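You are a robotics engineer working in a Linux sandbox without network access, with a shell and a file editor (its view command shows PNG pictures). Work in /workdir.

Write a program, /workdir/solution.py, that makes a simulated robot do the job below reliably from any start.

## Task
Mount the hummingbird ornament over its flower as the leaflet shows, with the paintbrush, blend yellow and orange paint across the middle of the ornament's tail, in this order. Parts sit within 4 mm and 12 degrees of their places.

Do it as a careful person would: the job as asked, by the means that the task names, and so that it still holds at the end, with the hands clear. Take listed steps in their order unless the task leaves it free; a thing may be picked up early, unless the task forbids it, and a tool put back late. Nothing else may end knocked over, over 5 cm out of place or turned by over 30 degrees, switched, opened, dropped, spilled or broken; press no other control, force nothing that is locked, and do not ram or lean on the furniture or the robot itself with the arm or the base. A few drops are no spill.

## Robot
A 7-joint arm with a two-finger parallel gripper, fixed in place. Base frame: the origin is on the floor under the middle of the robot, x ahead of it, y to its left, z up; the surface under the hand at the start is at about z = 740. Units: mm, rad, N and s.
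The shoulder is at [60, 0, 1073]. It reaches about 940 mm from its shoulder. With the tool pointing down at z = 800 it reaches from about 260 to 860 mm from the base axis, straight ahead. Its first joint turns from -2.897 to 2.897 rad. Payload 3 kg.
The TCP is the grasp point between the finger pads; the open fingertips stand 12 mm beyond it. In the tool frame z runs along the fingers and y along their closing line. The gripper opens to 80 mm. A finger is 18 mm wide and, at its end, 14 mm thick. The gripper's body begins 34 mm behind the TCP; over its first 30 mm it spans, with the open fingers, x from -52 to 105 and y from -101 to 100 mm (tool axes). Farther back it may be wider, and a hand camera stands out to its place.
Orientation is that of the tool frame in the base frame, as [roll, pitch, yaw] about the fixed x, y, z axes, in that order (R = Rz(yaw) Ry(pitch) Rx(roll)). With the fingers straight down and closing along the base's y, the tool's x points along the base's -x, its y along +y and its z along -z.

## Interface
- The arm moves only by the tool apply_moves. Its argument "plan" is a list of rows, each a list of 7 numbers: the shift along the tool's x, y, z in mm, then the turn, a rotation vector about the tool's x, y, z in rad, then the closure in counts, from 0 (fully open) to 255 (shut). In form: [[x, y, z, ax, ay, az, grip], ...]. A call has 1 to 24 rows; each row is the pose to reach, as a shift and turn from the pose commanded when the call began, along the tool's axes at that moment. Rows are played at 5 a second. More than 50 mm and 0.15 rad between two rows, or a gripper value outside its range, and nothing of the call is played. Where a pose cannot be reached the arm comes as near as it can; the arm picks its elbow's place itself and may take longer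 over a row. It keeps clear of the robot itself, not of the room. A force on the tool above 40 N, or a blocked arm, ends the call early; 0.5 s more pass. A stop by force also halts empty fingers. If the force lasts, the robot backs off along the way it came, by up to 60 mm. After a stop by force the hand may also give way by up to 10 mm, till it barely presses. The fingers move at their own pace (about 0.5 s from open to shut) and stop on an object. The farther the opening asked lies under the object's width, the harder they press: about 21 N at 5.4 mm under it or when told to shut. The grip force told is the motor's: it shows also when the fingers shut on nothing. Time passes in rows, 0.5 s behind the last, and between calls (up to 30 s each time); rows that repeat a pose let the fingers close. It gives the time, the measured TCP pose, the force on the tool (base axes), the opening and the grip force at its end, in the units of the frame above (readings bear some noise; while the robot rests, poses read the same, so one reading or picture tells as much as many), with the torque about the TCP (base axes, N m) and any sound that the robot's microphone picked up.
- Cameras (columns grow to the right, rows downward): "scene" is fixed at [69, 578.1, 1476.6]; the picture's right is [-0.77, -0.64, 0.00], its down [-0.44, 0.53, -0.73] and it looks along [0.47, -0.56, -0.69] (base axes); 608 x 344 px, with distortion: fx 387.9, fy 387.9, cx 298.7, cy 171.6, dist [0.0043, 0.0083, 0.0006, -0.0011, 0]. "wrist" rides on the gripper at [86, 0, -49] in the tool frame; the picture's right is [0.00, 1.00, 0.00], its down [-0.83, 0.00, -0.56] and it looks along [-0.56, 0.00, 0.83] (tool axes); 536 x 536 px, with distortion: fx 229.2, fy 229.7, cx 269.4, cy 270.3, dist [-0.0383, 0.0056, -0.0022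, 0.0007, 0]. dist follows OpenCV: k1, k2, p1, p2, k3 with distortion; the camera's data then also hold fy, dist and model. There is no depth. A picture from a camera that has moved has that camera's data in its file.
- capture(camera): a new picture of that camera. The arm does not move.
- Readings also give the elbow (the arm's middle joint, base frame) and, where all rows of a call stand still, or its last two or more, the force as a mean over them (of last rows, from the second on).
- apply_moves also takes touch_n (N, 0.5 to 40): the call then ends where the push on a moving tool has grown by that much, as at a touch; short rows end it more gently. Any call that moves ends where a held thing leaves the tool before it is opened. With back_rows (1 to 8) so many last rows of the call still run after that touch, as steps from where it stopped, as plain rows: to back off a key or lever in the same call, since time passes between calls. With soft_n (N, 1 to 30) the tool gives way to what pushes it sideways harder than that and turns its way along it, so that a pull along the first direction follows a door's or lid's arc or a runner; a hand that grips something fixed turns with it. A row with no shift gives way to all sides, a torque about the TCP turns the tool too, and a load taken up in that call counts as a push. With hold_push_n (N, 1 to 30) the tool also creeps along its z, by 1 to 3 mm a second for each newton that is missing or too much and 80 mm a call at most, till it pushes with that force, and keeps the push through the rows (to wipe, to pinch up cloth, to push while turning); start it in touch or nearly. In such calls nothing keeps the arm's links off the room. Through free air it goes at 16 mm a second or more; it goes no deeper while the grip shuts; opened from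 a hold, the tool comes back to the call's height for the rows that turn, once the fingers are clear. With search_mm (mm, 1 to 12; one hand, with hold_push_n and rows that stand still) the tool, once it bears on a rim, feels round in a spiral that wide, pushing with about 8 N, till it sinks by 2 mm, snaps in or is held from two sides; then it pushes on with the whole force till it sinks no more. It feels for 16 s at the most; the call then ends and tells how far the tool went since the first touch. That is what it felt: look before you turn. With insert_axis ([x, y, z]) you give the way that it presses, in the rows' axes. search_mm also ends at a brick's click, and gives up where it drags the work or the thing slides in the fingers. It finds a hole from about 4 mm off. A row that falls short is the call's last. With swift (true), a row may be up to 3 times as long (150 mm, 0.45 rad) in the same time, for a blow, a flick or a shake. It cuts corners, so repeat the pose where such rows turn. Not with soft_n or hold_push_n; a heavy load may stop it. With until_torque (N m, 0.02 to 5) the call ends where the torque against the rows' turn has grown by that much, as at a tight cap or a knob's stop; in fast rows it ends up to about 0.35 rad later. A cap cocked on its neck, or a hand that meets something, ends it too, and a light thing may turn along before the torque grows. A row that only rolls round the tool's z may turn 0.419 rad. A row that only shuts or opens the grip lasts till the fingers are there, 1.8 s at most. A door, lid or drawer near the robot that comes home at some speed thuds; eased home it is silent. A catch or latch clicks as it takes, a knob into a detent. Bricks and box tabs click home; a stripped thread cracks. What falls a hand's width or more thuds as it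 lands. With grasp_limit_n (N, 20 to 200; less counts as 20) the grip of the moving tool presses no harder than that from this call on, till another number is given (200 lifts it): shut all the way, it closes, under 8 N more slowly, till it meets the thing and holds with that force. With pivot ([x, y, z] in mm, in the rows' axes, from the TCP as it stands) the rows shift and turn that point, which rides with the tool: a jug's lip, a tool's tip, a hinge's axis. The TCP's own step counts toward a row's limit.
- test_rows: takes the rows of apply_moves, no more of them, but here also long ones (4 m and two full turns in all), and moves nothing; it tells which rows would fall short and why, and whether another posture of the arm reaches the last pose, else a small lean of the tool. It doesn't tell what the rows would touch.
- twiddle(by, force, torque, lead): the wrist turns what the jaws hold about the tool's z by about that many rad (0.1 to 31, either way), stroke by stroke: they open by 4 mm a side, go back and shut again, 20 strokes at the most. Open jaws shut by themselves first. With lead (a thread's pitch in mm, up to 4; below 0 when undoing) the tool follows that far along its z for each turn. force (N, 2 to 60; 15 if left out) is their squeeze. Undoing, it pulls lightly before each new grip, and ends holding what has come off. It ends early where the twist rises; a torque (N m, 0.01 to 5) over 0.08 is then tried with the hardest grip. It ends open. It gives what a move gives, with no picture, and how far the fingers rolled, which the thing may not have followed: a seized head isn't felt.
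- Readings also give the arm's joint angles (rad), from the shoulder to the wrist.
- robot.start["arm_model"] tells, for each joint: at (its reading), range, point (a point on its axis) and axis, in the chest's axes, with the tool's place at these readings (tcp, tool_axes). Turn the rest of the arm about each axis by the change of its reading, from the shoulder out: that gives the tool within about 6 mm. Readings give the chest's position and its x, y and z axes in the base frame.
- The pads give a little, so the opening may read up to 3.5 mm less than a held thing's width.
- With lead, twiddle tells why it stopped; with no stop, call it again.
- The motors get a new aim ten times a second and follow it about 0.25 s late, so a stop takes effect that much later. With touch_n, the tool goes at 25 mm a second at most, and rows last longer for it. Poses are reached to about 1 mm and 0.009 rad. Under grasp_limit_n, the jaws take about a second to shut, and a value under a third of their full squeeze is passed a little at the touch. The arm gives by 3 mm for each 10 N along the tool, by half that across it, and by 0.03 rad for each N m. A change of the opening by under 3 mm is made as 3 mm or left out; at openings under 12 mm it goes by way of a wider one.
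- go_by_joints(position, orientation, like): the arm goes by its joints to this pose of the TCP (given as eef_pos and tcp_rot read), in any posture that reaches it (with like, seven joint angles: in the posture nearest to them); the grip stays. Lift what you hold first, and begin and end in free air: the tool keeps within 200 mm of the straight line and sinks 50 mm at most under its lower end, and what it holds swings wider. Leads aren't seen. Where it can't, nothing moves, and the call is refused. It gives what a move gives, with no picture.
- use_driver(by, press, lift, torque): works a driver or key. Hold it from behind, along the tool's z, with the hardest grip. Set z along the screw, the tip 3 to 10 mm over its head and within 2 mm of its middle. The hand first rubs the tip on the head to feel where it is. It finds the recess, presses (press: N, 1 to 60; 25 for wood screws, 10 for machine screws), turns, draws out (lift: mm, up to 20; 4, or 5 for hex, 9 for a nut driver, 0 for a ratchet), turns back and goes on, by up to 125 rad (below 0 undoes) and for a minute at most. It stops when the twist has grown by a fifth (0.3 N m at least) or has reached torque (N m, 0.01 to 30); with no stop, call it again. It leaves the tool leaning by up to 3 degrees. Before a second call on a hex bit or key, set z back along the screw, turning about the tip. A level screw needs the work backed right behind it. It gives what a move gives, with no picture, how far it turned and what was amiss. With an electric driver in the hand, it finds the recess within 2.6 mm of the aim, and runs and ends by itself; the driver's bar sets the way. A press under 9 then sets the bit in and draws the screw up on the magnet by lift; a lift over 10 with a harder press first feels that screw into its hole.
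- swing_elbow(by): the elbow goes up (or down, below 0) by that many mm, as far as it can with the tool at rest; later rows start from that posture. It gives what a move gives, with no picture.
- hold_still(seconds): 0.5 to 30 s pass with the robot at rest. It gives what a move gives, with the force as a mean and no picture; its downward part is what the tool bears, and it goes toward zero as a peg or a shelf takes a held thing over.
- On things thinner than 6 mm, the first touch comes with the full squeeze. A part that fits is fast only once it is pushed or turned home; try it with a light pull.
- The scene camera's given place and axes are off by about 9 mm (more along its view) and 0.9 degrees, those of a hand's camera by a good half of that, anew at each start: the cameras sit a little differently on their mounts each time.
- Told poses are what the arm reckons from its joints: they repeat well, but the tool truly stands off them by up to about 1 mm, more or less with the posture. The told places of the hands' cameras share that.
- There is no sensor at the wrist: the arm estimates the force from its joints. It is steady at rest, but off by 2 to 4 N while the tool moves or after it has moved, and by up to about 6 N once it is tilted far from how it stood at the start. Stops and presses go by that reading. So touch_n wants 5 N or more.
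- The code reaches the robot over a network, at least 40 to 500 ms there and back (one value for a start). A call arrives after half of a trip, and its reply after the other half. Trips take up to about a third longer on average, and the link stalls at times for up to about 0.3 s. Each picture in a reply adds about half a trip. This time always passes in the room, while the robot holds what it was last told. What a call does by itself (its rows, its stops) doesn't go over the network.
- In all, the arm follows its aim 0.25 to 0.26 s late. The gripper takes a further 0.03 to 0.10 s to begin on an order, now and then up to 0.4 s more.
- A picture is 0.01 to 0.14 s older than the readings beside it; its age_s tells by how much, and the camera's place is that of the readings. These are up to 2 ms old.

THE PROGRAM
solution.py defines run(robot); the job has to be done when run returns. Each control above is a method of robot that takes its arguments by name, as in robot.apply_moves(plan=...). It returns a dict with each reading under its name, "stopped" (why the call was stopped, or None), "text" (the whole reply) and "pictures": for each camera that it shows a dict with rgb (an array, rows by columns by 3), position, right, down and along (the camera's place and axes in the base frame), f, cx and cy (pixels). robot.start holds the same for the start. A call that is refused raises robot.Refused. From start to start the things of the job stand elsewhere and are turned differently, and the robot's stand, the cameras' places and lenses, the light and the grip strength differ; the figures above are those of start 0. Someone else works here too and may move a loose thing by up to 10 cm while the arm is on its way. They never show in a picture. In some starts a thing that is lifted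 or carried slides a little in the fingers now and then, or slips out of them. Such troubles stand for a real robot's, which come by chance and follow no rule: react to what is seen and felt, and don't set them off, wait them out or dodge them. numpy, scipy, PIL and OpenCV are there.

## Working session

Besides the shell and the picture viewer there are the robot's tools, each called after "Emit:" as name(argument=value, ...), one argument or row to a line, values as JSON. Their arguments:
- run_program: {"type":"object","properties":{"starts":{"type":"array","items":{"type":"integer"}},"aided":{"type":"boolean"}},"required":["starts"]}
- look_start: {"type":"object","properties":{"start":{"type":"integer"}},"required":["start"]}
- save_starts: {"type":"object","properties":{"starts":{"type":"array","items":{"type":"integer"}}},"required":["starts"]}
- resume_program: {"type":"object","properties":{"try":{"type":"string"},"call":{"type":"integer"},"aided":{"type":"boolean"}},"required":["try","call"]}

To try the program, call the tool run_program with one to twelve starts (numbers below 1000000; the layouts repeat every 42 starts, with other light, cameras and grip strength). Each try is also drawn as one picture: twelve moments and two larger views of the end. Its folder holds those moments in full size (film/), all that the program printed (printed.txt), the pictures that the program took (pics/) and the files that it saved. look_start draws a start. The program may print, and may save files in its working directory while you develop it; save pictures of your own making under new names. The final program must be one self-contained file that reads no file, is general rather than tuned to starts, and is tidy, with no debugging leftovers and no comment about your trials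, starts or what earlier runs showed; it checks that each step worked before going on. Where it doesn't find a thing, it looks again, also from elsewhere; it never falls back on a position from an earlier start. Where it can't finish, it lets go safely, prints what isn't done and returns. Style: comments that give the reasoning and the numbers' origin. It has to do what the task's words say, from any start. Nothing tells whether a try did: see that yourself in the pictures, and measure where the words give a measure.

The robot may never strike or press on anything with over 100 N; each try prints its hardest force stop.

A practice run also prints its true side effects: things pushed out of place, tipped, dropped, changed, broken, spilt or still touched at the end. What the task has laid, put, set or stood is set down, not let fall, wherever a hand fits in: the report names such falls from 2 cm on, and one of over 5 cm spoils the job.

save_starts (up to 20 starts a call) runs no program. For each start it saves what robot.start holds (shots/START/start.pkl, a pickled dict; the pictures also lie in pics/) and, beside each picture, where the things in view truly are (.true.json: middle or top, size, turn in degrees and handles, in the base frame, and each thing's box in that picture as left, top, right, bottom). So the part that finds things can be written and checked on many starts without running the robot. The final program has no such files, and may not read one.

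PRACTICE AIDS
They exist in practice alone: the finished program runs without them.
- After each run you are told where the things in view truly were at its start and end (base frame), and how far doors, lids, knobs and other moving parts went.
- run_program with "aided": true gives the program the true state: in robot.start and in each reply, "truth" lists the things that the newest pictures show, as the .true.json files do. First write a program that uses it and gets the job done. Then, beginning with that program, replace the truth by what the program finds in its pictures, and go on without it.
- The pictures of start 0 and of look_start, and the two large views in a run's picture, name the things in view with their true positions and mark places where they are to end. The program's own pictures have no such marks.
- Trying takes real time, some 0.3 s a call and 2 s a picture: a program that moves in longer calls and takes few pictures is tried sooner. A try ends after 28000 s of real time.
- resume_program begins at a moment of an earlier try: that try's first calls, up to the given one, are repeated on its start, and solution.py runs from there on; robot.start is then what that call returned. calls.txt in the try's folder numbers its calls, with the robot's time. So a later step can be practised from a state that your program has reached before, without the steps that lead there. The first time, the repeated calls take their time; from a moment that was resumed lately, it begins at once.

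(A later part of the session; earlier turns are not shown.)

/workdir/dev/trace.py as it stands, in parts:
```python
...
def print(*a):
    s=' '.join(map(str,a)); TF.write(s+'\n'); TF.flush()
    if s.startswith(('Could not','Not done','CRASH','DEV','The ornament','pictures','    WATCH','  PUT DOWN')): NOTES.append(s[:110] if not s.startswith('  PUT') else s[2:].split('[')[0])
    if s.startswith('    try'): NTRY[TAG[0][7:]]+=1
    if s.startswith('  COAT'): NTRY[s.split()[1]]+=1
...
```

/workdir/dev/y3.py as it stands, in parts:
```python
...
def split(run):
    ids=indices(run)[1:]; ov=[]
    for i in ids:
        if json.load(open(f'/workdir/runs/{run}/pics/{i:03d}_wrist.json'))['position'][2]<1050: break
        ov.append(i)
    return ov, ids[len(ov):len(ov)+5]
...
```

View /tmp/t43.png

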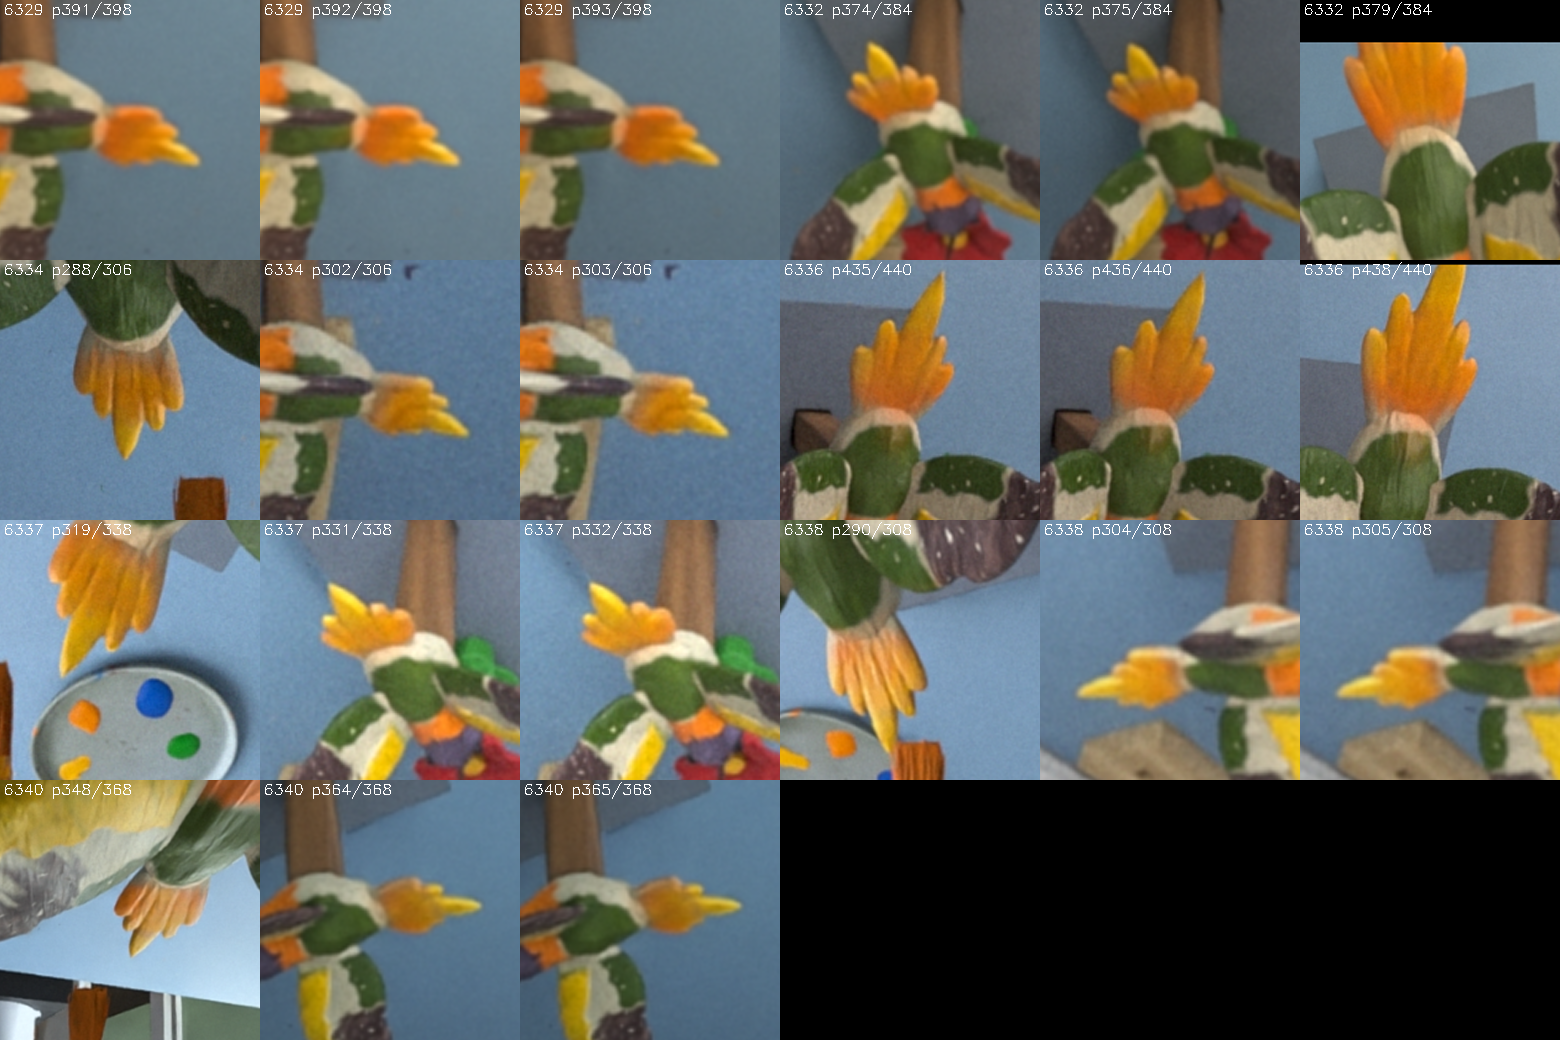

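View /tmp/t45.png

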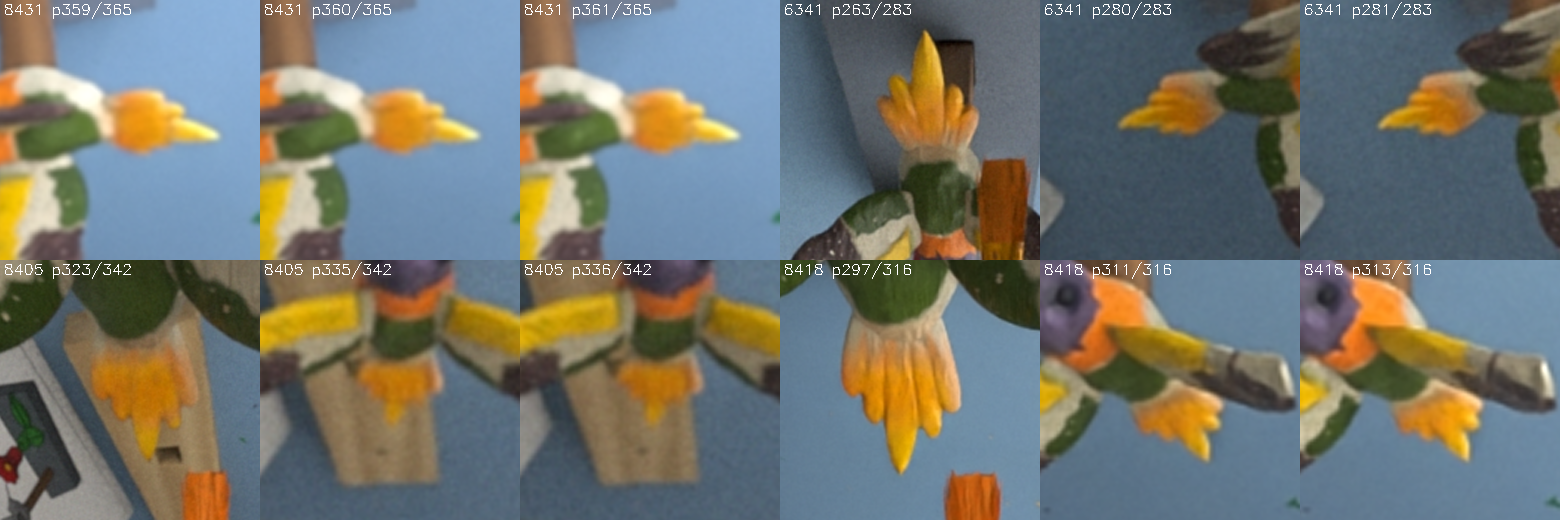

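```bash
cd /workdir; python - <<'E'
import cv2,glob,json,numpy as np,re
rows=[]
for run,which in (('045_start8431',[-1]),('043_start6336',[1,2]),('043_start6329',[1])):
    calls=[l.split() for l in open(f'runs/{run}/calls.txt') if l[0].isdigit()]
    fs=sorted(glob.glob(f'runs/{run}/pics/*wrist.png'))[1:]
    caps=[int(c[0]) for c in calls if c[-1]=='capture']; holds=[int(c[0]) for c in calls if c[-1]=='hold_still']
    print(run,len(fs),len(caps),holds)
    for w in which:
        k=sum(c<holds[w] for c in caps); ims=[]
        for f in fs[k-3:k+2]:
            im=cv2.resize(cv2.imread(f),(320,320)); cv2.putText(im,run[-4:]+' '+f[-13:-10],(5,20),0,0.6,(255,255,255),2); ims.append(im)
        rows.append(np.hstack(ims))
cv2.imwrite('/tmp/q.png',np.vstack(rows))
E
awk 'length>110' solution.py | wc -l; grep -n -i "pickle\|open(\|truth\|debug\|trial\|start [0-9]\|TODO" solution.py; grep -n "print(" solution.py; md5sum solution.py
```

```text
045_start8431 109 109 [131, 137, 293]
043_start6336 136 136 [75, 228, 327]
043_start6329 123 123 [139, 294]
0
2639:                print(f"Could not {description}: {trouble}.")
2673:        print("The ornament is mounted and its tail painted.")
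2676:        print("Not done:", "; ".join(job.wanting()))
2442dac072b3558c94c759bd8c88f727  solution.py
```

View /tmp/q.png

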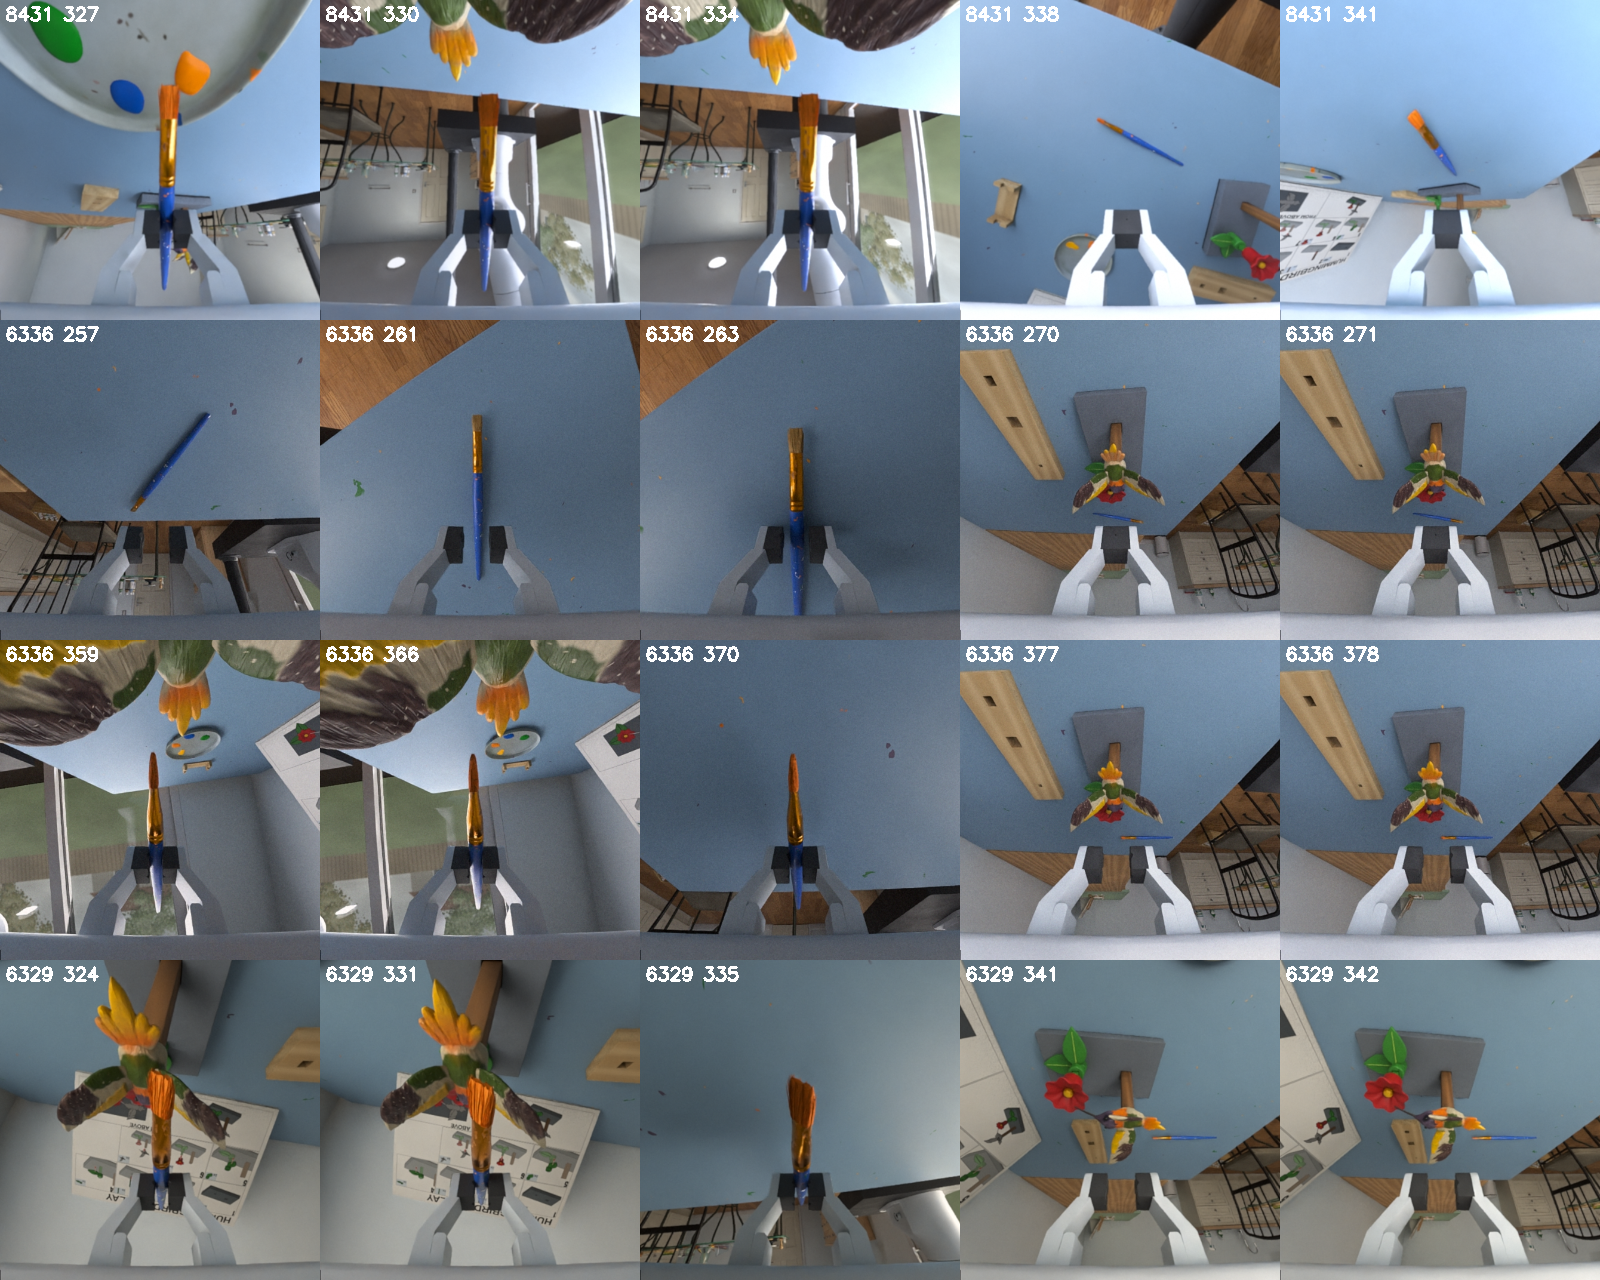

